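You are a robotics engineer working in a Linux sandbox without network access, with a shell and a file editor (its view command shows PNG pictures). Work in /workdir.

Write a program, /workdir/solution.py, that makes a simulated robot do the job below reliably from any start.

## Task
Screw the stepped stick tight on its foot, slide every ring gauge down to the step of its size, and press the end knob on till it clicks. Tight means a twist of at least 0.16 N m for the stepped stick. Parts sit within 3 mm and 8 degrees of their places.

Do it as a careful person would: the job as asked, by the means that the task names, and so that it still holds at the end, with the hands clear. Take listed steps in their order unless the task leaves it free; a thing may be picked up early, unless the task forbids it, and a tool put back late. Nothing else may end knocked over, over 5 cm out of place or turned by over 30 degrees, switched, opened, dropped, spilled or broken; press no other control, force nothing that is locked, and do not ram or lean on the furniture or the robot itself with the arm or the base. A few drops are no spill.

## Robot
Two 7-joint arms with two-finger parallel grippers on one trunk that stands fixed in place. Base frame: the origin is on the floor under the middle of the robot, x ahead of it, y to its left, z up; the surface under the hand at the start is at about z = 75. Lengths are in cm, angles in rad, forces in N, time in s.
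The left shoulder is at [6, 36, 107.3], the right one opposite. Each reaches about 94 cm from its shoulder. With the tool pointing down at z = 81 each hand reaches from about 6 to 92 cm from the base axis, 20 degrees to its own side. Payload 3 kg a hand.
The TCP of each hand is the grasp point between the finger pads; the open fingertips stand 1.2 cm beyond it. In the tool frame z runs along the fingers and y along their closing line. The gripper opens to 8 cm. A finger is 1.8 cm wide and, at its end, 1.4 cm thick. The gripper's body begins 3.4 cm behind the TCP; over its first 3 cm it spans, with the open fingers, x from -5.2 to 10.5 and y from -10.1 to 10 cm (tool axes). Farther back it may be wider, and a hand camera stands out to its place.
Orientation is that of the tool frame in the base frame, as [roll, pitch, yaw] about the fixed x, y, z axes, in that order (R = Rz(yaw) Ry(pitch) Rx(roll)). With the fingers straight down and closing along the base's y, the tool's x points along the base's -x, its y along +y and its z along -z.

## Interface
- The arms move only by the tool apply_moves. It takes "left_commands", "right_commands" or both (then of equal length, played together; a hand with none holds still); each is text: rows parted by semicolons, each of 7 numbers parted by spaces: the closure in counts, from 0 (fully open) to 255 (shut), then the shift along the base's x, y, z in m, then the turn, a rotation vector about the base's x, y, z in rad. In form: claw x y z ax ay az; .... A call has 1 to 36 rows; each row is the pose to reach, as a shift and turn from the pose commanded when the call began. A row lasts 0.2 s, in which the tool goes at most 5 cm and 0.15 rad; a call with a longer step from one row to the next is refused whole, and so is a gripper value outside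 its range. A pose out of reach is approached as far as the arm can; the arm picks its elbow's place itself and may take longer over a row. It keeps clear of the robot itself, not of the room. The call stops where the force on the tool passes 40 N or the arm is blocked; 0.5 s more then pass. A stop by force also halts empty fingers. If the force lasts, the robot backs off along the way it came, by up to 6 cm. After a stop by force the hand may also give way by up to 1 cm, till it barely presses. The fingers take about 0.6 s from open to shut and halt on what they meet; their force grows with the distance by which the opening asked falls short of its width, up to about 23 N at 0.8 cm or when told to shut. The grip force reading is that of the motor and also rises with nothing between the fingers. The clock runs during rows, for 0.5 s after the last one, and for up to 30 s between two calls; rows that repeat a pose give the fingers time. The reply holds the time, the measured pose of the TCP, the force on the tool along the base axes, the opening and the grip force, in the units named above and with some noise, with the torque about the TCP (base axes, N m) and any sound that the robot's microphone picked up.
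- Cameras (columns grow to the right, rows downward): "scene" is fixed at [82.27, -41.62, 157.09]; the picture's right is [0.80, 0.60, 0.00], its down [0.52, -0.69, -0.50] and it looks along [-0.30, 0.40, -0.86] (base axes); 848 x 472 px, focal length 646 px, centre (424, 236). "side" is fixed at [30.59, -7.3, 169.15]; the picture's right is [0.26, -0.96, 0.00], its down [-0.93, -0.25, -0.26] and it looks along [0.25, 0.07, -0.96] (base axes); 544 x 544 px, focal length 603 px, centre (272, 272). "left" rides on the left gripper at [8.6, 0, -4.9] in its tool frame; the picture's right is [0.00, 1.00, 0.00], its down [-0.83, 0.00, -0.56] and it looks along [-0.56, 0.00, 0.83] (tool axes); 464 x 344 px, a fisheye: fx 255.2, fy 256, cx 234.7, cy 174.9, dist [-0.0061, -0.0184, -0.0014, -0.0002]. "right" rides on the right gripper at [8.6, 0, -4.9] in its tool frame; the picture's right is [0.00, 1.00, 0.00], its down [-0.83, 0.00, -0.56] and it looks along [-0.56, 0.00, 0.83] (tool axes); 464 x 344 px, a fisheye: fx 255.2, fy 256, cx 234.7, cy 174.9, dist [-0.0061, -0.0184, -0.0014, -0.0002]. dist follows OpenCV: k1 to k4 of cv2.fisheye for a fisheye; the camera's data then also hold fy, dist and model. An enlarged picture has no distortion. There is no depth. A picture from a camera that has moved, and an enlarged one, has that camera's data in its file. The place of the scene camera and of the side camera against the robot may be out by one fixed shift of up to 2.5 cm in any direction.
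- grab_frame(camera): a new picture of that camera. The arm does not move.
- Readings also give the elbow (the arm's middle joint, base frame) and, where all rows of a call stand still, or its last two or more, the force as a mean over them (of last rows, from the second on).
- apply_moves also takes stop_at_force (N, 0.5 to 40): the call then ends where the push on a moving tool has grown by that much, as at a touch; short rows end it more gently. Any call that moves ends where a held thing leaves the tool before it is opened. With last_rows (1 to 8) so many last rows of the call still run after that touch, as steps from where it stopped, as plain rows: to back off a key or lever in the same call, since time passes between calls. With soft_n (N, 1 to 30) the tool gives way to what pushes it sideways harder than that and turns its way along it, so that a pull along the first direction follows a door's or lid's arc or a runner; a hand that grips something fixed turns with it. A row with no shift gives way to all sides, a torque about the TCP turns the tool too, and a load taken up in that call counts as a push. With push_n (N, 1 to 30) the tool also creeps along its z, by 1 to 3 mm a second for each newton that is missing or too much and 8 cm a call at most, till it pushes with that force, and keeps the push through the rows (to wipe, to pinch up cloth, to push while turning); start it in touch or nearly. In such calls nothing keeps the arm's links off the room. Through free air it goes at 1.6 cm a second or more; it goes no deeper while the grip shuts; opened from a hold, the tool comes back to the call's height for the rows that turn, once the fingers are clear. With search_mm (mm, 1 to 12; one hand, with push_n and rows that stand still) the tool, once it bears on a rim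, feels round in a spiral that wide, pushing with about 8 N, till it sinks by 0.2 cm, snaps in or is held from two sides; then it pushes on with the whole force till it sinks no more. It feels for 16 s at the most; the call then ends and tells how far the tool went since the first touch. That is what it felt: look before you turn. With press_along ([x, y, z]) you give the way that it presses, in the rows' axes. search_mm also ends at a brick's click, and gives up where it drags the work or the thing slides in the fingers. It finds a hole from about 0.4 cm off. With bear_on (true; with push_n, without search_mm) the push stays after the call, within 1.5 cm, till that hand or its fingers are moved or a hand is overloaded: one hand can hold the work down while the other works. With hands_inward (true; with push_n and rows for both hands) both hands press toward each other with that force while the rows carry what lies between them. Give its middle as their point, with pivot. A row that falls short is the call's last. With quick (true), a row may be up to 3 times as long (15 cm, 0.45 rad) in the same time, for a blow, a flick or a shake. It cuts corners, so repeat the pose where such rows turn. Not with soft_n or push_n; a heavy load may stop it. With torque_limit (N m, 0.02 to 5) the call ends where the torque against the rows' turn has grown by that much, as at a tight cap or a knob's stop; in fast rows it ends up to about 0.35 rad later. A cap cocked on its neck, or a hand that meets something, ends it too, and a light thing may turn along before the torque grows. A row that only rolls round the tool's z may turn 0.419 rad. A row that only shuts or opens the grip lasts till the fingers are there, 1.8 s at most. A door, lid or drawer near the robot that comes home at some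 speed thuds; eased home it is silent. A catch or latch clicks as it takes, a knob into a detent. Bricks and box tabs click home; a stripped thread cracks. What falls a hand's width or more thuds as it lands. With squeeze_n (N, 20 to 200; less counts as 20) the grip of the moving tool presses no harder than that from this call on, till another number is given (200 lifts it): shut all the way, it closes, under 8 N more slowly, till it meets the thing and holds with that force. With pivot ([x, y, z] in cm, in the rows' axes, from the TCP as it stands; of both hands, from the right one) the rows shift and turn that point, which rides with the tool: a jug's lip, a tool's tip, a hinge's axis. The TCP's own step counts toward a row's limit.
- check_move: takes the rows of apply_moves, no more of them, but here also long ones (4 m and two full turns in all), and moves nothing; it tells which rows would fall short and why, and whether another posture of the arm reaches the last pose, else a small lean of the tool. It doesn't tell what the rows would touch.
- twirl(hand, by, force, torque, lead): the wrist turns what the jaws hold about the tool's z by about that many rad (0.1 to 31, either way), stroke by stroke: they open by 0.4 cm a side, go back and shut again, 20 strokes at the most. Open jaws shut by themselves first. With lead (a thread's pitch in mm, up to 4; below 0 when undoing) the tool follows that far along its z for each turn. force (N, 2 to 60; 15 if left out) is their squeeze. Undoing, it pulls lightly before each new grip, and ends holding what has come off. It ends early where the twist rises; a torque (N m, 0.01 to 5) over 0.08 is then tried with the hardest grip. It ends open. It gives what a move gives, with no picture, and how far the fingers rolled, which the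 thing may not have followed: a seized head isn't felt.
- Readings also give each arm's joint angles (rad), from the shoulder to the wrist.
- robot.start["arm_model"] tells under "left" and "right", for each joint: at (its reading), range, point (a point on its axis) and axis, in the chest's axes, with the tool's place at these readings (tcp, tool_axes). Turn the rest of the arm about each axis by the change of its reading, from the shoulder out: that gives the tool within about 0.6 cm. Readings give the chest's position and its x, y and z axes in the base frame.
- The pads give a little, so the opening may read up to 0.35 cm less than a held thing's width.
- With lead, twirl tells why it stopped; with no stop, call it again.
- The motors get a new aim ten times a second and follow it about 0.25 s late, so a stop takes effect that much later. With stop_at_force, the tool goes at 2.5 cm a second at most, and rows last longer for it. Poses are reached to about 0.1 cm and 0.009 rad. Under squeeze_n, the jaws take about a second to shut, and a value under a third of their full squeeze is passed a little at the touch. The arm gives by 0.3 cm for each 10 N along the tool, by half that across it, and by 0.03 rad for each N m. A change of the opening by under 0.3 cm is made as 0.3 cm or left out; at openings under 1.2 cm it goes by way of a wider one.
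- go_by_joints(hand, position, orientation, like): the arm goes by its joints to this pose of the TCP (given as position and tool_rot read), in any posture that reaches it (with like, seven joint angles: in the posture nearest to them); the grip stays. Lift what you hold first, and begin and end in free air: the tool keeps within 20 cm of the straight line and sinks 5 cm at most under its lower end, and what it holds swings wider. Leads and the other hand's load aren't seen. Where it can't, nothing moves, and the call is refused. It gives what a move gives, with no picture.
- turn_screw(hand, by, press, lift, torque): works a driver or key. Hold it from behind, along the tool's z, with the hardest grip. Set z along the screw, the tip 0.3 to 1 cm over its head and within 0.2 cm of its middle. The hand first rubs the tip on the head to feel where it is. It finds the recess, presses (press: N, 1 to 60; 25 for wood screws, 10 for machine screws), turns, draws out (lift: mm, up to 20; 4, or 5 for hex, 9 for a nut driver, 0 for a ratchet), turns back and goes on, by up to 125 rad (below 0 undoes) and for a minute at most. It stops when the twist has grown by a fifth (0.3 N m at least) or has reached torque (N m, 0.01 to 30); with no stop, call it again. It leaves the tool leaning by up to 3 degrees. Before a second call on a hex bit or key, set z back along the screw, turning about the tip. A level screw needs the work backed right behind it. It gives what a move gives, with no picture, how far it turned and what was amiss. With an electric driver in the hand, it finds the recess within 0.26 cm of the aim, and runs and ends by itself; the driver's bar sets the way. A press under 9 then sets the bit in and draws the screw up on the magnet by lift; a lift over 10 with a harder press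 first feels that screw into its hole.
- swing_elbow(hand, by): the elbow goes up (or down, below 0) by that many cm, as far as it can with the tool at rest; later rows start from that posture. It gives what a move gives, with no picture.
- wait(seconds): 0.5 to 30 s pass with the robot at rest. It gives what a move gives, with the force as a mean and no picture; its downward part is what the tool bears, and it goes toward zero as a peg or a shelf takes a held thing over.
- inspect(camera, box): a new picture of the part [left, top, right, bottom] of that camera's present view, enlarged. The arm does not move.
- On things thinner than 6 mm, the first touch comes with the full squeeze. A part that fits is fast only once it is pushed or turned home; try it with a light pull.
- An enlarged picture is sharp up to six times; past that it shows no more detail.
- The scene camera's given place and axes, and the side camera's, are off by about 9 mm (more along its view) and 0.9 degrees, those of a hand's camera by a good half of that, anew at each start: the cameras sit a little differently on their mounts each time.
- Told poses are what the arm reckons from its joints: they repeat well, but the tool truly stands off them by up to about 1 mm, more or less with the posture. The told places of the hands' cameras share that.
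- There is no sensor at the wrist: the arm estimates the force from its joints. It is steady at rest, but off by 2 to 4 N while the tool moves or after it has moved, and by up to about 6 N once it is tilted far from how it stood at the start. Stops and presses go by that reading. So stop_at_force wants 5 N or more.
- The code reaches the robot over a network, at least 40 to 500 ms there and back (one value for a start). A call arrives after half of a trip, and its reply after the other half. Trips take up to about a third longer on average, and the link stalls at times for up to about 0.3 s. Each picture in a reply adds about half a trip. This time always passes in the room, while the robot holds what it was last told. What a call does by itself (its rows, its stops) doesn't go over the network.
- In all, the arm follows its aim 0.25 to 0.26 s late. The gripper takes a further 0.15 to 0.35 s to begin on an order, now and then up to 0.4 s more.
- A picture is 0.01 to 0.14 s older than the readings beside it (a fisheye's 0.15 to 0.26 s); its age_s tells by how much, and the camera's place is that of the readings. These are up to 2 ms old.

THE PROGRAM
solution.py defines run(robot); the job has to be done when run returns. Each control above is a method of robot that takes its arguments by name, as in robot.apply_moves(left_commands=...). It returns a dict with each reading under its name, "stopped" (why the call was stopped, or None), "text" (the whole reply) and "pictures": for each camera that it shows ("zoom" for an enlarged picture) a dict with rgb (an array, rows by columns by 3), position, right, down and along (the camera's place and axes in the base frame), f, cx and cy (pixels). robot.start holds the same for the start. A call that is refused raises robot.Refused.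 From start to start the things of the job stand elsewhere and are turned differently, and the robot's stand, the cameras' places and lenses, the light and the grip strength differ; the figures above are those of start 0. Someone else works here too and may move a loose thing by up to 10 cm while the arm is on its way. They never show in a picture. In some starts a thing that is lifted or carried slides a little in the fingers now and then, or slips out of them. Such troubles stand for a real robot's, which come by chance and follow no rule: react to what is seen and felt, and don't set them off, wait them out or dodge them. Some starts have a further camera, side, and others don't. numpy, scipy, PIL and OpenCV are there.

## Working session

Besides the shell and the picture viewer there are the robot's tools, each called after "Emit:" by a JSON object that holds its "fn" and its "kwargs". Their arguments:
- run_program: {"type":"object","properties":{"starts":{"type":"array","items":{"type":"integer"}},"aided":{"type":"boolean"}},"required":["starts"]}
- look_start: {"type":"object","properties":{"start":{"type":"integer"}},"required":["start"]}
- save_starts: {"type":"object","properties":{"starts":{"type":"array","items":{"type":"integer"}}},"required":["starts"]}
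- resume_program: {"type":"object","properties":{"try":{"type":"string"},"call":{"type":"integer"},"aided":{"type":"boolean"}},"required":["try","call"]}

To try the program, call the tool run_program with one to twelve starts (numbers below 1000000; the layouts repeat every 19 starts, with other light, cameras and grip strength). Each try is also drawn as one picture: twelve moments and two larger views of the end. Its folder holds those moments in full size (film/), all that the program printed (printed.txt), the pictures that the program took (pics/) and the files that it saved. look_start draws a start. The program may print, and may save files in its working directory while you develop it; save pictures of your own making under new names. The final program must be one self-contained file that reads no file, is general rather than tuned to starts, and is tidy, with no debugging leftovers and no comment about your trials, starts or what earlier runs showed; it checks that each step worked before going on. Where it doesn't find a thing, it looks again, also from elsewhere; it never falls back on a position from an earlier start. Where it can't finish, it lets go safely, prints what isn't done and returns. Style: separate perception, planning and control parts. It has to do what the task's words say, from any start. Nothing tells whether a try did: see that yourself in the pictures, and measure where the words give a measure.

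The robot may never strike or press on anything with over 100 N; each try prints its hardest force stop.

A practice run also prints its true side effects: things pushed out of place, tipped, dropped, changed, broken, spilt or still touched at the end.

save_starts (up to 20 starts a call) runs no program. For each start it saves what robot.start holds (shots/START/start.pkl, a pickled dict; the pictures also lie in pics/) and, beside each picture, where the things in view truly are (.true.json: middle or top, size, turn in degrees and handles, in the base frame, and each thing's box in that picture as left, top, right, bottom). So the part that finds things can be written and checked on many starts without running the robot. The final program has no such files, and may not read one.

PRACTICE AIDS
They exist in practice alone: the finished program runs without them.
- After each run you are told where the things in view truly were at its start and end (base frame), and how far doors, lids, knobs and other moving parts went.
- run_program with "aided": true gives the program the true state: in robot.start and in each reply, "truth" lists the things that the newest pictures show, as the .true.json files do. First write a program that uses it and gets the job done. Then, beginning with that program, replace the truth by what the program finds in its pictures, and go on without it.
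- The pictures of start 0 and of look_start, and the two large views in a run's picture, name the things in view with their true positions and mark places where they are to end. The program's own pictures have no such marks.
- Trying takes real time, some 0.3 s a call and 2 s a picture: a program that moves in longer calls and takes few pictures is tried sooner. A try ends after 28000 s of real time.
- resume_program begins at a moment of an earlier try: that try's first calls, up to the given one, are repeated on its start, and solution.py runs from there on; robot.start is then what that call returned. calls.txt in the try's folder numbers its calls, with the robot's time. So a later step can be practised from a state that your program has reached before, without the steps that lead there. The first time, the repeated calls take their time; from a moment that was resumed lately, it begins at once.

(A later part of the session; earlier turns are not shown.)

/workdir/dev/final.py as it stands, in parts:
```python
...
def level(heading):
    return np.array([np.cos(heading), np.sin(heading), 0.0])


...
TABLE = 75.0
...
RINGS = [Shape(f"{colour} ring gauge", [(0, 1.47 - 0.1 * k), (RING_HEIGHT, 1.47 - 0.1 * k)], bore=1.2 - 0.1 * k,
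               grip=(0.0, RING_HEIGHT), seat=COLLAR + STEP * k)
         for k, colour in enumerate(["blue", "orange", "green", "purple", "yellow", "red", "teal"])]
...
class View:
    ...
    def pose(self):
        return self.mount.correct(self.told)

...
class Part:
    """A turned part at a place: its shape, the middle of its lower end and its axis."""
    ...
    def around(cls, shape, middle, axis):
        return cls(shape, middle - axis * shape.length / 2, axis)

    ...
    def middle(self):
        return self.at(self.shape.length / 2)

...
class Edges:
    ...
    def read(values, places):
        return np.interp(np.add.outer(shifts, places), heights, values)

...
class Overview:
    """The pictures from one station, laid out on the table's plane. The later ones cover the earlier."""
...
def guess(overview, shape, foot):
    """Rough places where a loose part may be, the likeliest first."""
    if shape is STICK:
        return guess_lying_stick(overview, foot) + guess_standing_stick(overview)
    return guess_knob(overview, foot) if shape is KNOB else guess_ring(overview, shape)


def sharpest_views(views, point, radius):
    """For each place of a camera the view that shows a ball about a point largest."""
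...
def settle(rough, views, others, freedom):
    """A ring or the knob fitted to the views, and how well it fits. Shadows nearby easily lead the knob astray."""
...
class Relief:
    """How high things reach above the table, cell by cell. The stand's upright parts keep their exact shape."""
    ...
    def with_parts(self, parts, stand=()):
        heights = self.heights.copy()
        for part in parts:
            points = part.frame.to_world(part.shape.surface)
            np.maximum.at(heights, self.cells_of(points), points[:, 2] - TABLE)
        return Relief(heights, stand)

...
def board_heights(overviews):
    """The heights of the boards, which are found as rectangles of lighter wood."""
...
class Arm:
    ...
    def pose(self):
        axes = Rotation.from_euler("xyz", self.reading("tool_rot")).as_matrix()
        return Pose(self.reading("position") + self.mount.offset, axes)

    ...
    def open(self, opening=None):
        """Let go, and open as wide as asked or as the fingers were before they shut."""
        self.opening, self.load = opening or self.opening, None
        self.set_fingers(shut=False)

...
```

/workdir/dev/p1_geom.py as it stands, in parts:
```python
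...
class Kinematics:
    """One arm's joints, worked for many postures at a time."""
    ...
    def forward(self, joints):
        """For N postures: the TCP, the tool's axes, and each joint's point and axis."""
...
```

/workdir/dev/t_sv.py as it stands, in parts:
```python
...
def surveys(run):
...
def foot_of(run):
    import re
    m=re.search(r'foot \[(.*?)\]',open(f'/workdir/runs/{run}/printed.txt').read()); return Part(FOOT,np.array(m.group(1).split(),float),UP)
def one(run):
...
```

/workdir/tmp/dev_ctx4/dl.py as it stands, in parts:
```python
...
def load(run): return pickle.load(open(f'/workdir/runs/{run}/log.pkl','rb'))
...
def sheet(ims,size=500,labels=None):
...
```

View /workdir/runs/041_start380009/film.png

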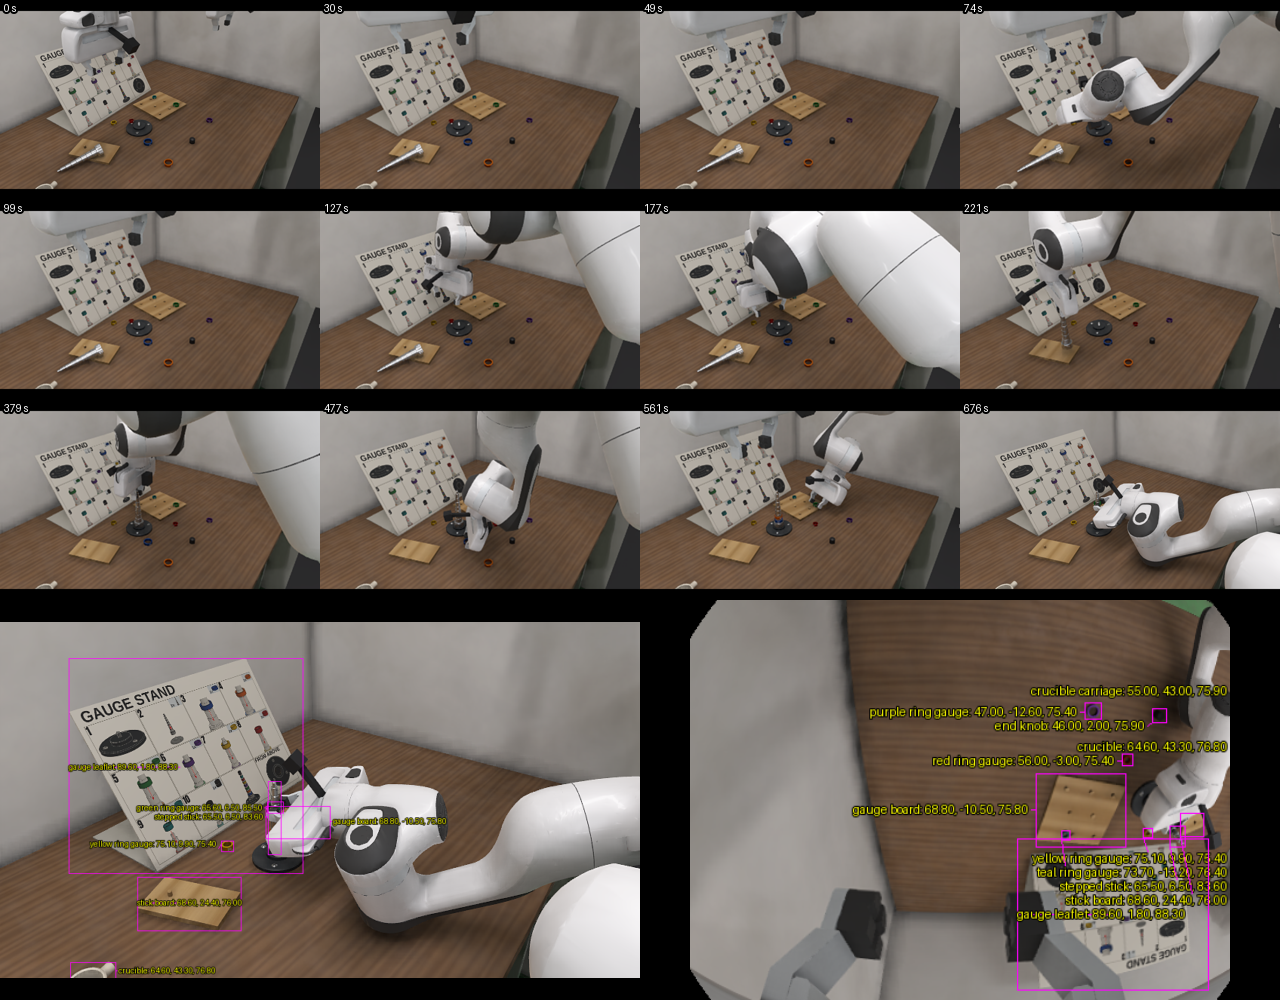

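```bash
cd /workdir/dev; cat p1_geom.py | sed -n '/^class Kinematics/,$p'; cat > f1.py <<'E'
exec(open('dl.py').read())
D=load('041_start380009'); S=D['start']
K=Kinematics(S['arm_model']['left'],S['chest position'],S['chest axes'])
for i in (297,298,302,304,305):
    n,k,r=D['calls'][i]
    if 'left_joint angles' not in r: continue
    p,R,J=K.forward(np.array(r['left_joint angles']))
    print(i+1,n,r['left_position'],np.array(r['left_tool_rot']),J[0][3:].round(1).tolist())
E
python3 f1.py; python3 - <<'E'
exec(open('/workdir/dev/dl.py').read())
D=load('042_start950012')
ims=[];lab=[]
for i in (131,161,191,221):
    ims.append(cv2.imdecode(D['log'][i]['png'],1)); lab.append(i)
sheet(ims,370,lab)
E
```

```text
class Kinematics:
    """One arm's joints, worked for many postures at a time."""

    def __init__(self, model, chest_position, chest_axes):
        chest = Pose(np.array(chest_position, float), np.array(chest_axes, float).T)
        self.rest = np.array(model["at"], float)
        self.low, self.high = np.array(model["range"], float).T
        self.points = chest.to_world(model["point"])
        self.axes = unit(np.array(model["axis"], float) @ chest.R.T)
        axes = Rotation.from_matrix(chest.R @ np.array(model["tool_axes"], float).T).as_matrix()
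        self.tool = Pose(chest.to_world(model["tcp"]), axes)
        self.shoulder = self.points[0]
        self.cross = np.array([np.cross(axis, np.eye(3)).T for axis in self.axes])

    def forward(self, joints):
        """For N postures: the TCP, the tool's axes, and each joint's point and axis."""
        delta = np.atleast_2d(joints) - self.rest
        R = np.broadcast_to(np.eye(3), (len(delta), 3, 3))
        shift = np.zeros((len(delta), 3))
        points, axes = np.empty((2, len(delta), 7, 3))
        for j, (point, axis, K) in enumerate(zip(self.points, self.axes, self.cross)):
            points[:, j], axes[:, j] = R @ point + shift, R @ axis
            angle = delta[:, j, None, None]
            R = R @ (np.eye(3) + np.sin(angle) * K + (1 - np.cos(angle)) * (K @ K))
            shift = points[:, j] - R @ point
        return R @ self.tool.p + shift, R @ self.tool.R, points, axes

    def solve(self, positions, rotations, seeds, rounds=12):
        """Postures near the seeds for N poses, and whether each is reached."""
        joints = np.array(np.broadcast_to(seeds, (len(positions), 7)))
        for _ in range(rounds + 1):
            tcp, R, points, axes = self.forward(joints)
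            miss = np.hstack([(positions - tcp) / 30, turn_vector(rotations @ R.transpose(0, 2, 1))])
            size = np.linalg.norm(miss, axis=1)
            if size.max() < 1e-3:
                break
            J = np.concatenate([np.cross(axes, tcp[:, None] - points) / 30, axes], axis=2)
            gain = np.linalg.solve(J.transpose(0, 2, 1) @ J + 2e-3 * np.eye(6), miss[..., None])
            step = (J @ gain)[..., 0]
            step *= np.minimum(1, 0.5 / np.maximum(np.abs(step).max(axis=1, keepdims=True), 1e-9))
            joints = np.clip(joints + step, self.low + 0.02, self.high - 0.02)
            joints[:, 3] = np.maximum(joints[:, 3], STRETCHED_ELBOW)
        return joints, size < 4e-3

    def slack(self, joints):
        """How far each posture is from a joint's end or a stretched elbow."""
        room = np.minimum(joints - self.low, self.high - joints).min(axis=-1)
        return np.minimum(room, joints[..., 3] - STRETCHED_ELBOW)

    def elbow_up(self, positions, rotations):
        """Postures with the elbow up for N poses, and whether each is reached."""
        wrist = positions - 20 * rotations[:, :, 2] - self.shoulder
        bearing = np.arctan2(wrist[:, 1], wrist[:, 0])
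        seeds = np.tile([0.0, 0.5, 0.0, 1.7, 0.0, 1.1, 0.0], (len(positions), 1))
        seeds[:, 0] = bearing * np.sign(self.axes[0, 2])
        _, R, _, axes = self.forward(seeds)
        lean = np.cross(R[:, :, 2], rotations[:, :, 2])
        cosine = np.sum(R[:, :, 2] * rotations[:, :, 2], axis=1)
        R = turn(unit(lean) * np.arccos(np.clip(cosine, -1, 1))[:, None]) @ R
        roll = np.arctan2(np.sum(R[:, :, 1] * rotations[:, :, 0], axis=1),
                          np.sum(R[:, :, 0] * rotations[:, :, 0], axis=1))
        middle = (self.low[6] + self.high[6]) / 2
        seeds[:, 6] = middle + wrap(roll * np.sign(self.axes[6] @ self.tool.R[:, 2]) - middle)
        return self.solve(positions, rotations, seeds, rounds=20)

    def swivelled(self, joints):
        """Postures close to this one that leave the tool where it is, the nearest to elbow up first."""
        tcp, R, _, _ = self.forward(joints)
        to_usual = (self.elbow_up(tcp, R)[0][0] - joints) * (1, 1, 1, 0, 0, 0, 0)
        seeds = joints + np.vstack([np.outer([1.0, 0.7, 0.4, 0.0], to_usual),
                                    np.outer([-0.3, 0.3, -0.6, 0.6, -0.9, 0.9], [1, 0, -1, 0, 0, 0, 0])])
        postures, reached = self.solve(tcp.repeat(len(seeds), axis=0), R.repeat(len(seeds), axis=0), seeds)
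        sway = np.linalg.norm(self.forward((postures + joints) / 2)[0] - tcp, axis=1)
        close = reached & (sway < 6.0) & (np.abs(postures - joints).max(axis=1) < 1.4)
        return sorted(postures[close], key=lambda posture: np.linalg.norm((posture - joints - to_usual)[:3]))

    def along(self, joints, path):
        """The postures along a path of poses, or None if the arm can't follow it."""
        postures = []
        for pose in path:
            joints, reached = self.solve(pose.p[None], pose.R[None], joints, rounds=6)
            if not reached[0]:
                return None
            postures.append(joints[0])
        return np.array(postures)
Traceback (most recent call last):
  File "/workdir/dev/f1.py", line 7, in <module>
    p,R,J=K.forward(np.array(r['left_joint angles']))
    ^^^^^
ValueError: too many values to unpack (expected 3)
```

View /workdir/tmp/sheet.png

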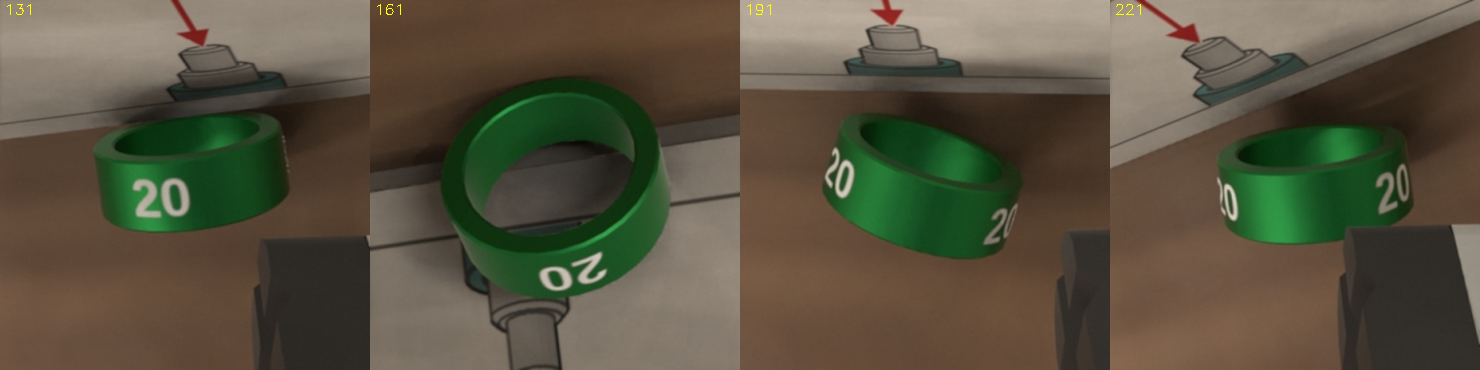

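```bash
cd /workdir/dev; cat p6_find.py; sed -n 1,96p p6_scene.py
```

```text
# ======================================================================================================
# Perception: finding things on the table
# ======================================================================================================

class Grid:
    """Cells over the table: rows run along x, columns along y."""

    CORNER, EXTENT = np.array([24.0, -78.0]), np.array([82.0, 156.0])

    def __init__(self, scale):
        self.scale = scale
        self.shape = tuple((self.EXTENT * scale).astype(int))

    def pixel_of(self, points):
        return ((np.asarray(points)[..., :2] - self.CORNER) * self.scale)[..., ::-1]

    def point_at(self, pixels, height=0.0):
        flat = np.asarray(pixels, float)[..., ::-1] / self.scale + self.CORNER
        return np.concatenate([flat, np.full(flat.shape[:-1] + (1,), TABLE + height)], axis=-1)

    def points(self, height=0.0):
        return self.point_at(np.moveaxis(np.indices(self.shape)[::-1], 0, -1), height)

    def disc(self, radius):
        size = 2 * round(radius * self.scale) + 1
        return cv2.getStructuringElement(cv2.MORPH_ELLIPSE, (size, size))


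class Overview:
    """The pictures from one station, laid out on the table's plane. The later ones cover the earlier."""

    grid = Grid(8)

    def __init__(self, views):
        self.mount, self.eye, self.maps = views[0].mount, views[0].pose.p, {}
        self.rgb = np.zeros(self.grid.shape + (3,), np.float32)
        points = self.grid.points()
        for view in views:
            pixels = view.project(points)
            seen = view.inside(pixels, 2)
            self.rgb[seen] = sample(view.rgb, pixels[seen]) * (USUAL_BRIGHTNESS / table_brightness(view))

    def pixel_of(self, points):
        """Where points above the table show."""
        rays = points - self.eye
        return self.grid.pixel_of(self.eye + rays * (TABLE - self.eye[2]) / rays[..., 2:])

    def point_at(self, pixel, height):
        """The point at a height above the table that shows at a pixel."""
        below = self.grid.point_at(pixel)
        return below + (self.eye - below) * height / (self.eye[2] - TABLE)


def dilated(mask, disc):
    return cv2.dilate(mask.astype(np.uint8), disc) > 0


def eroded(mask, disc):
    return cv2.erode(mask.astype(np.uint8), disc) > 0


def blobs(mask, least):
    """The pixels of each patch of a mask that has at least so many, the largest first."""
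    _, labels, stats, _ = cv2.connectedComponentsWithStats(mask.astype(np.uint8))
    found = [np.argwhere(labels[top:top + height, left:left + width] == k)[:, ::-1] + (left, top)
             for k, (left, top, width, height, area) in enumerate(stats) if k and area >= least]
    return sorted(found, key=len, reverse=True)


def peaks(score, least, apart, count):
    """The best pixels of a score map, so far apart."""
    score, found = np.array(score, np.float32), []
    while len(found) < count and score.max() > least:
        found.append(cv2.minMaxLoc(score)[3])
        cv2.circle(score, found[-1], int(apart), least - 1.0, -1)
    return found


def mean_between(image, inner, outer):
    """For each pixel of an overview's map the mean over the band between two radii about it."""
    reach = int(outer * Overview.grid.scale)
    radius = np.hypot(*np.mgrid[-reach:reach + 1, -reach:reach + 1]) / Overview.grid.scale
    band = ((radius >= inner) & (radius <= outer)).astype(np.float32)
    return cv2.filter2D(image.astype(np.float32), -1, band / band.sum())


@once_per_view
def on_table(overview):
    """Where the table shows, or something small that lies on it."""
    wood = eroded(looks_wooden(overview) > 0.5, overview.grid.disc(0.25))
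    labels = ndimage.label(wood)[0]
    table = labels == np.argmax(np.bincount(labels[wood], minlength=2))
    bridged = dilated(table, overview.grid.disc(2.5))
    bridged[[0, -1]] = bridged[:, [0, -1]] = False
    return eroded(ndimage.binary_fill_holes(bridged), overview.grid.disc(2.2))


def guess_foot(overviews):
    """The dark disc with wood around it."""
    scores = [mean_between(looks_dark(o), 0, 4.5) * mean_between(looks_wooden(o), 5.3, 6.5) * on_table(o)
              for o in overviews]
    overview, score = max(zip(overviews, scores), key=lambda pair: pair[1].max())
    for pixel in peaks(score, 0.35, 1, 1):
        return Part(FOOT, overview.point_at(pixel, 0.5) - 0.5 * UP, UP)
    return None


def guess_ring(overview, ring):
    grid, found = overview.grid, []
    tinted = (has_tint_of(overview, ring) > 0.5) & on_table(overview)
    joined = eroded(dilated(tinted, grid.disc(0.4)), grid.disc(0.4))
    for pixels in blobs(joined, 0.35 * grid.scale ** 2):
        centre, radius = cv2.minEnclosingCircle(pixels.astype(np.float32))
        if 0.55 * ring.radius < radius / grid.scale < ring.radius + 1.0:
            found.append(Part.around(ring, overview.point_at(centre, 0.7), UP))
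    return found[:2]


def standing_out(image, radius):
    """By how much a spot of this radius is higher in a map than nearly all that is around it."""
    patch = mean_between(image, 0, 0.4)
    steps = (circle(radius + 1.0, 12)[:, :2] * Overview.grid.scale).astype(int)
    return mean_between(image, 0, radius) - np.sort([np.roll(patch, step, axis=(0, 1)) for step in steps], axis=0)[-3]


def over_foot(overview, foot, rim):
    places = np.moveaxis(np.indices(overview.grid.shape)[::-1], 0, -1)
    return np.linalg.norm(places - overview.pixel_of(foot.at(0.5)), axis=-1) < (FOOT.radius + rim) * overview.grid.scale


def guess_knob(overview, foot):
    """Small dark grey spots. Over the foot, which is dark too, spots that are darker still."""
    apart = 2.5 * overview.grid.scale
    alone = standing_out(looks_dark(overview), 0.85) * on_table(overview)
    darker = standing_out(-np.log(np.clip(lightness(overview), 0.15, 1.0)), 0.85) * over_foot(overview, foot, 1.5)
    darker *= mean_between(looks_dark(overview), 0, 0.85) > 0.75
    return [Part.around(KNOB, overview.point_at(pixel, height), UP)
            for score, least, height in ((alone, 0.25, 1.0), (darker, 0.12, 1.6))
            for pixel in peaks(score, least, apart, 2)]


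def guess_lying_stick(overview, foot):
    """Grey tapering streaks. Over the foot, which is grey too, only what is bright counts."""
    grey = ramp(off_wood(overview)[0], 0.08, 0.2) * ramp(np.linalg.norm(tint(overview), axis=-1), 0.38, 0.28)
    grey *= ramp(lightness(overview) - 0.7 * over_foot(overview, foot, 0.6), 0.4, 0.7)
    coarse = Grid(overview.grid.scale // 2)
    grey, allowed = (cv2.resize(m.astype(np.float32), coarse.shape[::-1], interpolation=cv2.INTER_AREA)
                     for m in (grey, on_table(overview)))
    x, y = np.mgrid[-9 * coarse.scale:9 * coarse.scale + 1, -9 * coarse.scale:9 * coarse.scale + 1] / coarse.scale
    headings, scores = np.radians(np.arange(0, 360, 6)), []
    for heading in headings:
        height = x * np.cos(heading) + y * np.sin(heading) + STICK.length / 2
        outside = np.abs(y * np.cos(heading) - x * np.sin(heading)) - np.interp(height, *STICK.profile.T)
        outside = np.maximum(outside, np.abs(height - STICK.length / 2) - STICK.length / 2)
        body, around = outside < 0, (outside > 0.4) & (outside < 1.6)
        scores.append(cv2.filter2D(grey, -1, (body / body.sum() - 1.3 * around / around.sum()).astype(np.float32)))
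    best = np.argmax(scores, axis=0)
    return [Part.around(STICK, overview.point_at(2 * np.array(pixel) + 0.5, 1.5), level(headings[best[pixel[::-1]]]))
            for pixel in peaks(np.max(scores, axis=0) * allowed, 0.15, 6 * coarse.scale, 2)]


def guess_standing_stick(overview):
    """The bright top of the collar, with the bright tip where it would show."""
    grid, metal = Grid(4), looks_metal(overview)
    collar, tip = (sample(cv2.dilate(np.maximum(standing_out(metal, radius), 0), overview.grid.disc(leeway)),
                          overview.pixel_of(grid.points(height)))
                   for radius, leeway, height in ((1.6, 0.0, COLLAR), (0.7, 0.8, 13.4)))
    allowed = sample(on_table(overview).astype(np.float32), overview.pixel_of(grid.points()))
    return [Part(STICK, grid.point_at(pixel), UP) for pixel in peaks(collar * tip * allowed, 0.08, 3 * grid.scale, 1)]


def guess(overview, shape, foot):
    """Rough places where a loose part may be, the likeliest first."""
    if shape is STICK:
        return guess_lying_stick(overview, foot) + guess_standing_stick(overview)
    return guess_knob(overview, foot) if shape is KNOB else guess_ring(overview, shape)


def sharpest_views(views, point, radius):
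    """For each place of a camera the view that shows a ball about a point largest."""
    best = {}
    for view in sorted(views, key=lambda view: view.focal):
        if view.inside(view.project(point), radius * view.scale_at(point)):
            best[tuple(np.round(view.told.p))] = view
    return list(best.values())


SETTLING = (0.9, 0.6, 0.35, 0.2, 0.12, 0.08)
EASING = (0.3, 0.25, 0.2, 0.15, 0.12, 0.1, 0.08)
LEVEL = (1, 1, 0, 0, 0)
LOWEST_PROP = 0.68

# Tilt (degrees) and height of the middle of the lying stick, with either end on the table or on something low.
STICK_RESTS = [(96, 1.2), (90, 1.65), (101, 1.7), (85, 2.2), (96, 2.2)]


def lying_stick(rough, tilt, height):
    axis = np.sin(np.radians(tilt)) * unit(rough.axis * (1, 1, 0)) + np.cos(np.radians(tilt)) * UP
    return Part.around(STICK, np.append(rough.middle[:2], TABLE + height), axis)


def is_borne(stick, ground):
    """Whether a lying stick just touches the known ground on both sides of its point of balance."""
    heights = np.linspace(0.1, STICK.length - 0.1, 60)
    line = stick.at(heights[:, None])
    gaps = line[:, 2] - np.interp(heights, *STICK.profile.T) - ground.top_under(line, 0.0)
    return all(abs(gaps[side].min()) < 0.3 for side in (heights < STICK_BALANCE[0], heights > STICK_BALANCE[1]))


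def settle_stick(rough, views, others):
    """The lying stick fitted to the views at its height and tilt, and how well it fits."""
    stick, _ = fit_part(rough, views, SETTLING[:3], (1, 1, 0, 0.2, 0), others)
    stick, _ = slide_to_shoulders(stick, views, 2.4)
    stick, share = fit_part(stick, views, SETTLING[2:], (1, 1, 0, 0.2, 0), others)
    stick, plainness = slide_to_shoulders(stick, views, 0.8)
    return stick, np.sqrt(share * plainness)


def reaches_into(knob, other):
    """Whether the knob would lie partly within another part, or in its bore."""
    x, y, z = other.frame.to_local(knob.middle)
    return -0.4 < z < other.shape.length + 0.4 and np.hypot(x, y) < other.shape.radius_at(z) + 0.6


def settle(rough, views, others, freedom):
    """A ring or the knob fitted to the views, and how well it fits. Shadows nearby easily lead the knob astray."""
    if rough.shape is not KNOB:
        return fit_part(rough, views, SETTLING, freedom, others)
    knob, share = best_of(fit_part(rough, views, reaches, freedom, others) for reaches in (SETTLING, EASING))
    if any(reaches_into(knob, other) for other in others):
        return knob, 0.0
    top = knob.middle + 0.8 * UP + circle(0.45, 8)
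    return knob, share * np.mean([sample(looks_black(view), view.project(top)) for view in views])


def flat_on(ground, part):
    """A part stood upright on what lies under it."""
    top = np.median(ground.top_under(part.middle + circle(0.8 * part.shape.radius, 12), 0.0))
    return Part(part.shape, np.append(part.middle[:2], top), UP)


def out_of_table(part):
    """A part lifted so far that none of it lies under the table's top."""
    depth = TABLE - part.frame.to_world(part.shape.sparse_surface)[:, 2].min()
    return replace(part, origin=part.origin + max(depth, 0.0) * UP)


def is_sunk(part, ground):
    """Whether a good share of a part would lie within the ground."""
    points = part.frame.to_world(part.shape.sparse_surface)
    return np.mean(points[:, 2] < ground.top_under(points, 0.0) - 0.25) > 0.15


def other_ways_to_lie(rough):
    """How else a ring or the knob may lie about a rough place."""
    lift, leans = (0.0, [(0, 1), (94, 10)]) if rough.shape is KNOB else (0.2, [(0, 1), (30, 6), (60, 6), (88, 4)])
    return [Part.around(rough.shape, rough.middle + lift * UP, turn(np.radians(lean) * way) @ UP)
            for lean, count in leans for way in circle(1.0, count)]


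def best_of(fits):
    return max(fits, key=lambda fit: fit[1], default=(None, 0.0))


def fit_near(rough, views, ground, others):
    """How a part lies near a rough place, and how well that fits the views."""
    views = sharpest_views(views, rough.middle, rough.shape.length / 2 + 1.0)
    if not views:
        return rough, 0.0
    if rough.shape is STICK and rough.lies:
        fits = [settle_stick(lying_stick(rough, *rest), views, others) for rest in STICK_RESTS]
        return best_of((stick, share if is_borne(stick, ground) else 0.8 * share) for stick, share in fits)
    flat = rough
    for _ in range(2):
        flat, share = settle(flat_on(ground, flat), views, others, LEVEL)
    if share > 0.75 or rough.shape is STICK:
        return flat, share
    fits = [settle(way, views, others, (1, 1, 1, 0.5, 0.5)) for way in other_ways_to_lie(rough)]
    other, better = best_of((part, 0.0 if is_sunk(out_of_table(part), ground) else fit) for part, fit in fits)
    propped = other.lies or 2 * other.shape.radius * np.sin(other.tilt) > LOWEST_PROP
    differs = propped or other.middle[2] > flat.middle[2] + 0.5
    return (out_of_table(other), better) if differs and better > share + 0.08 else (flat, share)


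def locate(roughs, views, ground, others):
    """The place near any of the rough ones where a part fits the views best, and how well it fits."""
    return best_of(fit_near(rough, views, ground, others) for k, rough in enumerate(roughs)
                   if all(np.linalg.norm(rough.origin - earlier.origin) > 0.6 for earlier in roughs[:k]))

# ======================================================================================================
# Perception: the whole scene, and checks on the stand
# ======================================================================================================

@dataclass
class Scene:
    """What is where: the foot, the fixed ground, the loose parts by shape, and the parts on the stand."""
    foot: Part
    ground: Relief
    loose: dict
    stand: list

    def place_of(self, shape):
        return Part(shape, self.foot.at(BOSS_TOP + shape.seat), UP)

    def parts(self, *without):
        return [part for part in (self.foot, *self.stand, *self.loose.values()) if part.shape not in without]

    def relief(self, *without):
        return self.ground.with_parts([part for part in self.loose.values() if part.shape not in without],
                                      [part for part in self.stand if part.shape not in without])

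    def over_seat(self, shape):
        """How far over its place a part is on the stand; infinite if it is not there."""
        return min((part.origin[2] - self.place_of(shape).origin[2] for part in self.stand if part.shape is shape),
                   default=np.inf)

    def off_foot(self, part):
        """How far a part's middle is from the foot's axis."""
        return float(np.linalg.norm((part.middle - self.foot.origin)[:2]))


CLOSE_IN = (0.6, 0.35, 0.2, 0.12, 0.08, 0.05)


def least_share(shape):
    """How well a part must fit its pictures to count as found."""
    return 0.33 if shape.bore else 0.27


def read_scene(stations, foot, stand):
    """The scene from the pictures of each station, given the foot and what is on it."""
    overviews = [Overview(views) for views, _ in stations]
    views = [view for pictures in stations for view in itertools.chain(*pictures)]
    ground = Relief(board_heights(overviews)).with_parts([foot])
    loose = {}
    for shape in LOOSE[len(stand):]:
        roughs = [rough for overview in overviews for rough in guess(overview, shape, foot)]
        part, share = locate(roughs, views, ground, [foot, *stand, *loose.values()])
        if share > least_share(shape):
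            loose[shape] = part
    clutter = clutter_heights(overviews, [foot, *stand, *loose.values()])
    return Scene(foot, Relief(np.maximum(ground.heights, clutter)), loose, stand)


def rough_scene(stations):
    """The foot's rough place and a cautious relief, from cameras whose errors aren't known yet; or None."""
    overviews = [Overview(views) for views, _ in stations]
    foot = guess_foot(overviews)
    if foot is None:
        return None
    roughs = [rough for overview in overviews for shape in LOOSE for rough in guess(overview, shape, foot)[:1]]
    return Scene(foot, Relief(np.maximum(clutter_heights(overviews, [foot, *roughs]), 3.5)), {}, [])


def find_again(part, view, others):
    """A loose part fitted to a close view, and how well it fits."""
    if part.shape is STICK and part.lies:
        return settle_stick(part, [view], others)
    ways = [part, *other_ways_to_lie(part)] if part.shape is KNOB else [part]
    fits = [settle(way, [view], others, (1, 1, 0.05, 0.3, 0.1) if way.tilt else LEVEL) for way in ways]
    part, share = max(fits, key=lambda fit: fit[1] + 0.05 * (fit[0].axis @ part.axis > 0.9))
    return out_of_table(part), share


def find_in_hand(part, views, closing):
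    """A held part fitted to views from that hand's camera, and how well it fits.

    It may have slid between the pads, or swung about their closing line."""
    grip, lean, fits = np.mean(part.shape.grip), 0.1 if part.shape is KNOB else 0.3, []
    for swing in (0.0, 0.1, -0.1, 0.2, -0.2, 0.3, -0.3, 0.42, -0.42):
        axis = turn(swing * closing) @ part.axis
        fits += [fit_part(Part(part.shape, part.at(grip) - (grip + slide) * axis, axis), views, CLOSE_IN,
                          (0.5, 0.5, 0.5, lean, lean)) for slide in (0.0, 0.4)]
        if best_of(fits)[1] > 0.58:
            break
    return best_of(fits)


def axis_as_seen(top, views, others):
    """How far sideways the foot or the mounted stick shows from where it is known to be."""
    seen, share = fit_part(top, views, CLOSE_IN[2:], (0.15, 0.15, 0, 0, 0), others)
    shift = seen.origin - top.origin
    return shift if share > 0.15 and np.linalg.norm(shift) < 0.35 else np.zeros(3)
```

```bash
cd /workdir/dev; cat t_sv.py; cat p5_fit.py; sed -i 's/p,R,J=K/p,R,J,_=K/' f1.py; python3 f1.py
```

```text
# re-run all surveys of logged runs
exec(open('dl.py').read())
from multiprocessing import Pool
import resource
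def surveys(run):
    D=load(run); last=0
    for ev in D['ev']:
        if ev[0]!='read_scene': continue
        M=mounts(ev); V={}; T={}
        for i in range(last,ev[1]):
            if D['log'][i]['tag']=='photograph': V.setdefault(D['log'][i]['cam'],[]).append(view(D,i,M)); T.update(truth(D,i))
        last=ev[1]
        yield ev[1],[(vs[:5],vs[5:]) for vs in V.values()],T,D
def foot_of(run):
    import re
    m=re.search(r'foot \[(.*?)\]',open(f'/workdir/runs/{run}/printed.txt').read()); return Part(FOOT,np.array(m.group(1).split(),float),UP)
def one(run):
    out=[]; foot=foot_of(run); g=globals(); loc=g['locate']; S={}
    def spy(roughs,*a):
        r=loc(roughs,*a)
        if r[0]: S[r[0].shape]=r[1]
        return r
    g['locate']=spy
    for k,(i,st,T,D) in enumerate(surveys(run)):
        if k>=MAX: break
        t=time.time(); on=[]
        for s in LOOSE:
            if s.name in T and np.linalg.norm(np.array(T[s.name]['centre'][:2])-foot.origin[:2])<0.5: on.append(Part(s,foot.at(BOSS_TOP+s.seat),UP))
        sc=read_scene(st,foot,on); line=f'{run} p{i} '
        for s in LOOSE[len(on):]:
            if s not in sc.loose: line+=f'|{s.name[:4]} MISSING {S.get(s,0):.2f}'; continue
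            p=sc.loose[s]; tr=T.get(s.name)
            if not tr: continue
            d=p.middle-tr['centre']; tl=np.degrees(p.tilt); tt=tr['tilt']
            if s.bore: tl=min(tl,180-tl); tt=min(tt,180-tt)
            bad=np.abs(d).max()>0.25 or abs(tl-tt)>(5 if s.bore else 3)
            if bad or s is STICK or S[s]<0.5: line+=f'|{s.name[:4]} {S[s]:.2f} {np.linalg.norm(d[:2]):.2f} {d[2]:+.2f} {tl:.0f}/{tt}'+'!!'*int(bad)
        out.append(line+' %.0fs %dMB'%(time.time()-t,resource.getrusage(0).ru_maxrss/1024))
    g['locate']=loc
    return '\n'.join(out)
if __name__=='__main__':
    MAX=int(sys.argv[1])
    for o in Pool(2,maxtasksperchild=1).imap(one,sys.argv[2:]): print(o,flush=True)

# ======================================================================================================
# Perception: fitting a part to the edges in pictures
# ======================================================================================================

def expected_edges(part, eye):
    """Where the part should show edges, and the direction off the part at each."""
    shape = part.shape
    if shape is STICK and not part.lies:
        # Upright, its sides mirror the table; only the collar's top and the chamfers stand out.
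        return part.visible_rims(eye, [(low, wide) for low, _, wide, narrow in shape.slabs if narrow < wide])
    points, outward = part.silhouette(eye)
    if shape.bore:
        face = shape.length if (eye - part.middle) @ part.axis > 0 else 0.0
        rim, off = part.visible_rims(eye, [(face, shape.radius), (face, shape.bore)])
        far = np.abs((points - part.at(face)) @ part.axis) > 0.01
        points, outward = np.vstack([points[far], rim]), np.vstack([outward[far], off])
    return points, outward


@dataclass
class Edges:
    """Points of a part (in its own frame) with the picture's edges found for them."""
    view: View
    local: np.ndarray
    pixels: np.ndarray
    normals: np.ndarray
    scale: float
    sought: int

    def misses(self, frame, camera):
        """How far each point lies from its edge, in cm at the part."""
        shown = self.view.project(frame.to_world(self.local), camera)
        return np.sum((shown - self.pixels) * self.normals, axis=1) / self.scale


def outline_strength(view, shape, lines):
    """Along rows of pixels, but for three at each end: how much a place is like the part's edge, and its contrast."""
    colour, like = sample(smooth(view), lines), sample(looks_like(view, shape), lines)
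    contrast = np.linalg.norm(colour[:, 4:-2] - colour[:, 2:-4], axis=-1)
    leaving = np.clip(like[:, :-6] + like[:, 1:-5] - like[:, 5:-1] - like[:, 6:], 0, None) / 2
    return contrast / (contrast + np.minimum(25, 0.25 * colour[:, 3:-3].max(axis=-1))) * leaving, contrast


def groove_strength(view, shape, lines):
    """The same for a thin line, dark or bright, within the part."""
    light = np.log(sample(lightness(view), lines) + 0.05)
    before, after = light[:, :-6], light[:, 6:]
    line = np.clip(np.abs(light[:, 3:-3] - (before + after) / 2) - np.abs(after - before) / 2, 0, None)
    return line * sample(looks_dark(view), lines[:, 3:-3]), line


def features(part, eye):
    """What is to be sought of a part: points, the direction across the line at each, and how to tell that line."""
    yield *expected_edges(part, eye), outline_strength
    if part.shape is KNOB:
        yield *part.visible_rims(eye, [(KNOB_GROOVE, KNOB.radius)], spacing=0.07), groove_strength


def find_edges(view, part, feature, reach, others):
    """Seek a feature in the picture within reach of each place where it is expected and no other part hides it."""
    camera, scale = view.pose, view.scale_at(part.middle)
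    points, outward, strength = feature
    pixels = view.project(points, camera)
    normals = unit(view.project(points + 0.02 * outward, camera) - pixels)
    keep = view.inside(pixels, 4)
    for other in others:
        keep &= ~other.hit_by(points, unit(camera.p - points))
    points, pixels, normals = points[keep], pixels[keep], normals[keep]
    if len(points) < 8:
        return None
    span = int(np.ceil(max(2.0, reach * scale)))
    offsets = np.arange(-span - 3, span + 4)
    score, contrast = strength(view, part.shape, pixels[:, None] + offsets[:, None] * normals[:, None])
    score = score * np.exp(-0.5 * (offsets[3:-3] / span) ** 2)
    best, rows = score.argmax(axis=1), np.arange(len(points))
    found = score[rows, best] > 0.04
    padded = np.pad(contrast, ((0, 0), (2, 2)))
    best = best + 1 + np.argmax([padded[rows, best + k] for k in (1, 2, 3)], axis=0)
    before, peak, after = (padded[rows, best + k] for k in (-1, 0, 1))
    fine = np.clip((after - before) / (2 * np.maximum(2 * peak - before - after, 1e-6)), -1, 1)
    pixels = pixels + (best - 2 - span + fine)[:, None] * normals
    return Edges(view, part.frame.to_local(points[found]), pixels[found], normals[found], scale, len(points))


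def fit_part(part, views, reaches, freedom=(1, 1, 1, 0.5, 0.5), others=(), mount=None):
    """Move the part till it lies on the edges in all views, seeking them ever nearer (reaches).

    freedom is how far each of its three shifts and two leans may be off (0: not at all). With a mount, the
    camera's error is fitted along. Gives the part, and the share of its expected edges that were met."""
    first, share = part, 0.0
    spread = np.concatenate([freedom, [0.5, 0.5, 1.0] + [0.012] * 3 if mount else np.zeros(6)])
    free = np.flatnonzero(spread)
    for reach in reaches:
        edges = [e for view in views for feature in features(part, view.pose.p)
                 if (e := find_edges(view, part, feature, reach, others))]
        if sum(len(e.pixels) for e in edges) < 10:
            return part, 0.0
        frame, middle, sideways = part.frame, part.middle, np.array(across(part.axis))
        so_far = np.concatenate([middle - first.middle, sideways @ (part.axis - first.axis),
                                 mount.error if mount else np.zeros(6)])

        def misses(change):
            lean = turn(np.cross(part.axis, change[3:5] @ sideways))
            moved = Pose(middle + change[:3] + lean @ (frame.p - middle), lean @ frame.R)
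            return np.concatenate([e.misses(moved, e.view.mount.correct(e.view.told, change[5:])) for e in edges])

        miss = misses(np.zeros(11))
        J = np.array([(misses(np.eye(11)[k] * 1e-4) - miss) / 1e-4 for k in free]).T
        grain = np.concatenate([np.full(len(e.pixels), max(0.012, 0.7 / e.scale)) for e in edges])
        step = np.zeros(len(free))
        for width in (1.0, 0.5, 0.3, 0.2, 0.2):
            noise = np.maximum(grain, reach * width)
            weight = 0.1 / (1 + ((miss + J @ step) / noise) ** 2) ** 2 / noise ** 2
            step = -np.linalg.solve(J.T @ (J * weight[:, None]) + np.diag(spread[free] ** -2.0),
                                    J.T @ (weight * miss) + so_far[free] / spread[free] ** 2)
        change = np.zeros(11)
        change[free] = step
        part = part.moved(change[:5])
        if mount:
            mount.error = mount.error + change[5:]
        share = np.sum(np.abs(miss + J @ step) < np.clip(2 * grain, 0.04, 0.1)) / sum(e.sought for e in edges)
    return part, float(share)


def marks_along(stick, view, heights):
    """At each height of a lying stick: how much it shows a line right across, a printed number, and metal."""
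    toward = unit(np.cross(stick.axis, np.cross(view.pose.p - stick.middle, stick.axis)))
    front = turn(np.outer(np.linspace(-1.1, 1.1, 31), stick.axis)) @ toward
    radii = np.interp(heights, *STICK.profile.T)
    pixels = view.project(stick.at(heights[:, None, None]) + radii[:, None, None] * front)
    light = np.log(sample(lightness(view), pixels) + 0.05)
    line = np.quantile(np.abs(light - ndimage.median_filter(light, (9, 1))), 0.45, axis=1)
    dark = np.sort(ndimage.grey_closing(light, (15, 1)) - light, axis=1)
    marks = (ndimage.gaussian_filter1d(ramp(line, 0, 0.1), 1.0),
             ndimage.uniform_filter1d(ramp(dark[:, -8:].mean(axis=1) - dark[:, 12], 0, 0.25), 9),
             sample(looks_metal(view), pixels[:, 7:-7]).mean(axis=1))
    return np.where(view.inside(pixels).all(axis=1), marks, np.nan)


def slide_to_shoulders(stick, views, reach):
    """Move a lying stick along its axis till its shoulders and the numbers under them lie where the views show them.

    Gives the stick, and how plainly these and both ends show there (0 to 1)."""
    heights, shifts = np.arange(-4.0, STICK.length + 4.0, 0.04), np.arange(-reach, reach, 0.04)
    shoulders = COLLAR + STEP * np.arange(1, STEP_COUNT + 1)

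    def read(values, places):
        return np.interp(np.add.outer(shifts, places), heights, values)

    steps, ends = [], []
    for view in views:
        line, number, metal = marks_along(stick, view, heights)
        steps.append(read(line, shoulders - 0.05) + read(number, shoulders - 0.36) - read(number, shoulders - 1.1))
        ends += [read(metal, [0.3, 0.8]) - read(metal, [-0.6, -1.1]),
                 read(metal, [13.2, 13.6]) - read(metal, [14.4, 14.9])]
    steps, ends = (np.ma.masked_invalid(np.hstack(rows)).mean(axis=1).filled(0) for rows in (steps, ends))
    score = np.clip(0.1 + 0.7 * steps, 0.05, None) * np.clip(0.3 + ends, 0.1, 1.0)
    return replace(stick, origin=stick.at(shifts[score.argmax()])), float(score.max())
299 apply_moves [64.8, 6.09, 92.74] [ 3.14 -1.31  0.18] [[6.8, 3.4, 108.7], [42.9, 10.6, 95.1], [42.9, 10.6, 95.1], [55.3, 4.4, 95.3]]
303 wait [64.55, 6.28, 92.15] [ 2.46 -1.29  0.82] [[7.0, 3.4, 106.9], [42.8, 11.7, 93.1], [42.8, 11.7, 93.1], [54.9, 5.1, 94.3]]
305 apply_moves [64.54, 6.27, 92.16] [ 2.5  -1.28  0.79] [[7.2, 3.4, 108.0], [42.7, 11.6, 93.4], [42.7, 11.6, 93.4], [54.9, 5.0, 94.5]]
306 apply_moves [64.46, 6.3, 85.76] [ 2.5  -1.28  0.79] [[7.2, 3.8, 102.2], [42.8, 11.9, 87.7], [42.8, 11.9, 87.7], [54.8, 5.0, 88.1]]
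```

```bash
cd /workdir/dev; cat > f2.py <<'E'
exec(open('dl.py').read())
out=[]
for f in sorted(glob.glob('/workdir/runs/0[34]*/log.pkl')):
    run=f.split('/')[-2]
    try: D=load(run); S=D['start']; D['calls']
    except Exception: continue
    if 'arm_model' not in S: continue
    for h in ('left','right'):
        K=Kinematics(S['arm_model'][h],S['chest position'],S['chest axes'])
        Q=np.array([r[h+'_joint angles'] for n,k,r in D['calls'] if h+'_joint angles' in r])
        p,R,J,A=K.forward(Q)
        for s in (1,-1):
            z=(J[:,5]+s*8*A[:,5])[:,2]; out.append((s,h,z.min().round(1),run,J[z.argmin(),5,2].round(1)))
for s in (1,-1):
    for h in ('left','right'): print(s,h,[(float(o[2]),o[3][:15],float(o[4])) for o in sorted(out) if o[0]==s and o[1]==h][:4])
E
python3 f2.py; sed -i 's/printed.txt/trace.txt/' t_sv.py; cat > g1.py <<'E'
exec(open('t_sv.py').read().split("def one(")[0])
run='042_start950012'; foot=foot_of(run); ring=RINGS[2]
for i,st,T,D in surveys(run):
    if i<130: continue
    ovs=[Overview(v) for v,_ in st]; views=[v for p in st for v in itertools.chain(*p)]
    ground=Relief(board_heights(ovs)).with_parts([foot])
    roughs=[r for o in ovs for r in guess(o,ring,foot)]
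    print(i,T[ring.name]['centre'],T[ring.name]['yaw'],[r.middle for r in roughs])
    for rough in roughs[:1]:
        vs=sharpest_views(views,rough.middle,1.5); print(' views',[(round(v.focal),v.pose.p.round()) for v in vs])
        for yaw in range(0,180,30):
            w=Part.around(ring,np.append(rough.middle[:2],TABLE+ring.radius),level(np.radians(yaw)))
            p,s=settle(w,vs,[foot],(1,1,1,0.5,0.5)); p2,s2=settle(w,vs,[foot],(1,1,0.05,0.3,0.1))
            print('  ',yaw,'%.2f'%s,p.middle,p.axis,' | %.2f'%s2,p2.middle,p2.axis)
    if i>200: break
E
python3 g1.py
```

```text
1 left [(86.4, '040_start58', 87.7), (88.2, '042_start380014', 87.5), (88.8, '038_start52', 87.6), (89.3, '031_start42', 94.1)]
1 right [(82.0, '032_start50', 87.9), (83.2, '030_start53', 90.1), (83.5, '039_start60', 91.0), (85.9, '042_start570015', 89.9)]
-1 left [(80.3, '041_start380009', 87.7), (85.5, '031_start37', 88.3), (85.6, '030_start37', 88.2), (85.7, '031_start43', 88.8)]
-1 right [(87.5, '030_start37', 88.6), (89.4, '040_start63', 94.2), (89.9, '040_start61', 94.6), (90.0, '031_start42', 94.6)]
131 [81.7, 7.2, 76.3] -92.0 [array([81.64,  7.32, 75.7 ]), array([81.32,  7.52, 75.7 ])]
 views [(1070, array([ 58.,   8., 122.])), (996, array([ 58.,  -7., 121.]))]
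   0 0.38 [81.84  7.3  76.19] [ 1.   -0.05  0.  ]  | 0.38 [81.8   7.3  76.27] [ 1.   -0.05  0.01]
   30 0.31 [81.77  7.32 76.26] [ 0.99  0.13 -0.11]  | 0.27 [81.76  7.31 76.27] [ 0.98  0.18 -0.06]
   60 0.15 [81.65  7.3  76.38] [ 0.79  0.59 -0.17]  | 0.15 [81.76  7.34 76.28] [ 0.75  0.66 -0.04]
   90 0.14 [81.66  7.42 75.92] [-0.08  0.97 -0.22]  | 0.10 [81.48  7.39 76.27] [-0.02  1.    0.02]
   120 0.17 [81.89  7.3  76.14] [-0.77  0.63  0.07]  | 0.14 [81.88  7.25 76.26] [-0.67  0.74  0.01]
   150 0.27 [81.82  7.33 76.08] [-0.97  0.23  0.03]  | 0.27 [81.73  7.33 76.27] [-0.98  0.21  0.01]
161 [81.7, 7.2, 76.3] -92.0 [array([81.77,  6.97, 75.7 ])]
 views [(1136, array([ 70.,  27., 125.])), (955, array([ 70., -26., 124.]))]
   0 0.34 [81.67  7.26 76.32] [ 0.99 -0.12  0.11]  | 0.35 [81.67  7.2  76.28] [ 0.98 -0.17  0.06]
   30 0.22 [81.77  7.23 76.42] [0.91 0.39 0.14]  | 0.19 [81.92  7.24 76.27] [ 0.93  0.36 -0.03]
   60 0.14 [81.61  7.09 76.16] [0.71 0.7  0.09]  | 0.14 [81.96  6.68 76.26] [0.51 0.86 0.02]
   90 0.12 [82.1   6.95 76.42] [0.1  0.99 0.09]  | 0.11 [82.14  7.1  76.27] [0.04 1.   0.01]
   120 0.16 [81.55  7.2  76.45] [-0.58  0.81 -0.01]  | 0.13 [81.57  7.24 76.28] [-0.59  0.81  0.02]
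   150 0.37 [81.66  7.24 76.39] [-0.98  0.15 -0.09]  | 0.34 [81.75  7.21 76.27] [-0.97  0.24 -0.04]
191 [81.4, 6.2, 76.3] -107.0 [array([81.75,  5.94, 75.7 ]), array([81.43,  6.57, 75.7 ])]
 views [(1140, array([ 64.,  19., 124.])), (1033, array([ 64., -18., 123.]))]
   0 0.29 [81.54  6.14 76.3 ] [ 0.97 -0.24 -0.07]  | 0.35 [81.53  6.16 76.27] [ 0.96 -0.28  0.  ]
   30 0.19 [81.44  6.26 76.26] [0.97 0.22 0.13]  | 0.14 [81.57  6.15 76.26] [0.92 0.4  0.  ]
   60 0.16 [81.92  6.22 76.47] [0.41 0.91 0.03]  | 0.13 [81.99  6.28 76.27] [ 0.46  0.89 -0.02]
   90 0.17 [81.78  5.88 76.51] [-0.1   0.99  0.08]  | 0.12 [81.87  5.92 76.27] [-0.03  1.    0.03]
   120 0.17 [81.68  6.21 76.26] [-0.64  0.77  0.05]  | 0.16 [81.59  6.18 76.28] [-0.56  0.83 -0.01]
   150 0.34 [81.52  6.16 76.29] [-0.95  0.3  -0.  ]  | 0.35 [81.52  6.16 76.27] [-0.95  0.3  -0.  ]
221 [81.4, 6.2, 76.3] -107.0 [array([81.5 ,  6.29, 75.7 ]), array([81.39,  6.43, 75.7 ])]
 views [(1068, array([ 58.,   8., 122.])), (1000, array([ 58.,  -7., 121.]))]
   0 0.30 [81.47  6.26 76.27] [ 0.98 -0.21  0.02]  | 0.29 [81.46  6.26 76.27] [ 0.98 -0.2   0.01]
   30 0.18 [81.42  6.21 76.32] [ 0.93  0.36 -0.04]  | 0.17 [81.45  6.22 76.27] [ 0.94  0.35 -0.02]
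   60 0.15 [81.31  6.37 75.95] [ 0.75  0.6  -0.29]  | 0.10 [81.29  6.39 76.27] [ 0.64  0.77 -0.03]
   90 0.14 [81.32  6.24 76.26] [-0.23  0.96 -0.17]  | 0.08 [81.35  6.29 76.27] [-0.2   0.98  0.02]
   120 0.22 [81.5   6.35 75.87] [-0.73  0.68  0.  ]  | 0.20 [81.27  6.22 76.27] [-0.65  0.76 -0.01]
   150 0.31 [81.58  6.23 76.11] [-0.95  0.31  0.  ]  | 0.32 [81.5   6.23 76.27] [-0.95  0.32 -0.  ]
```

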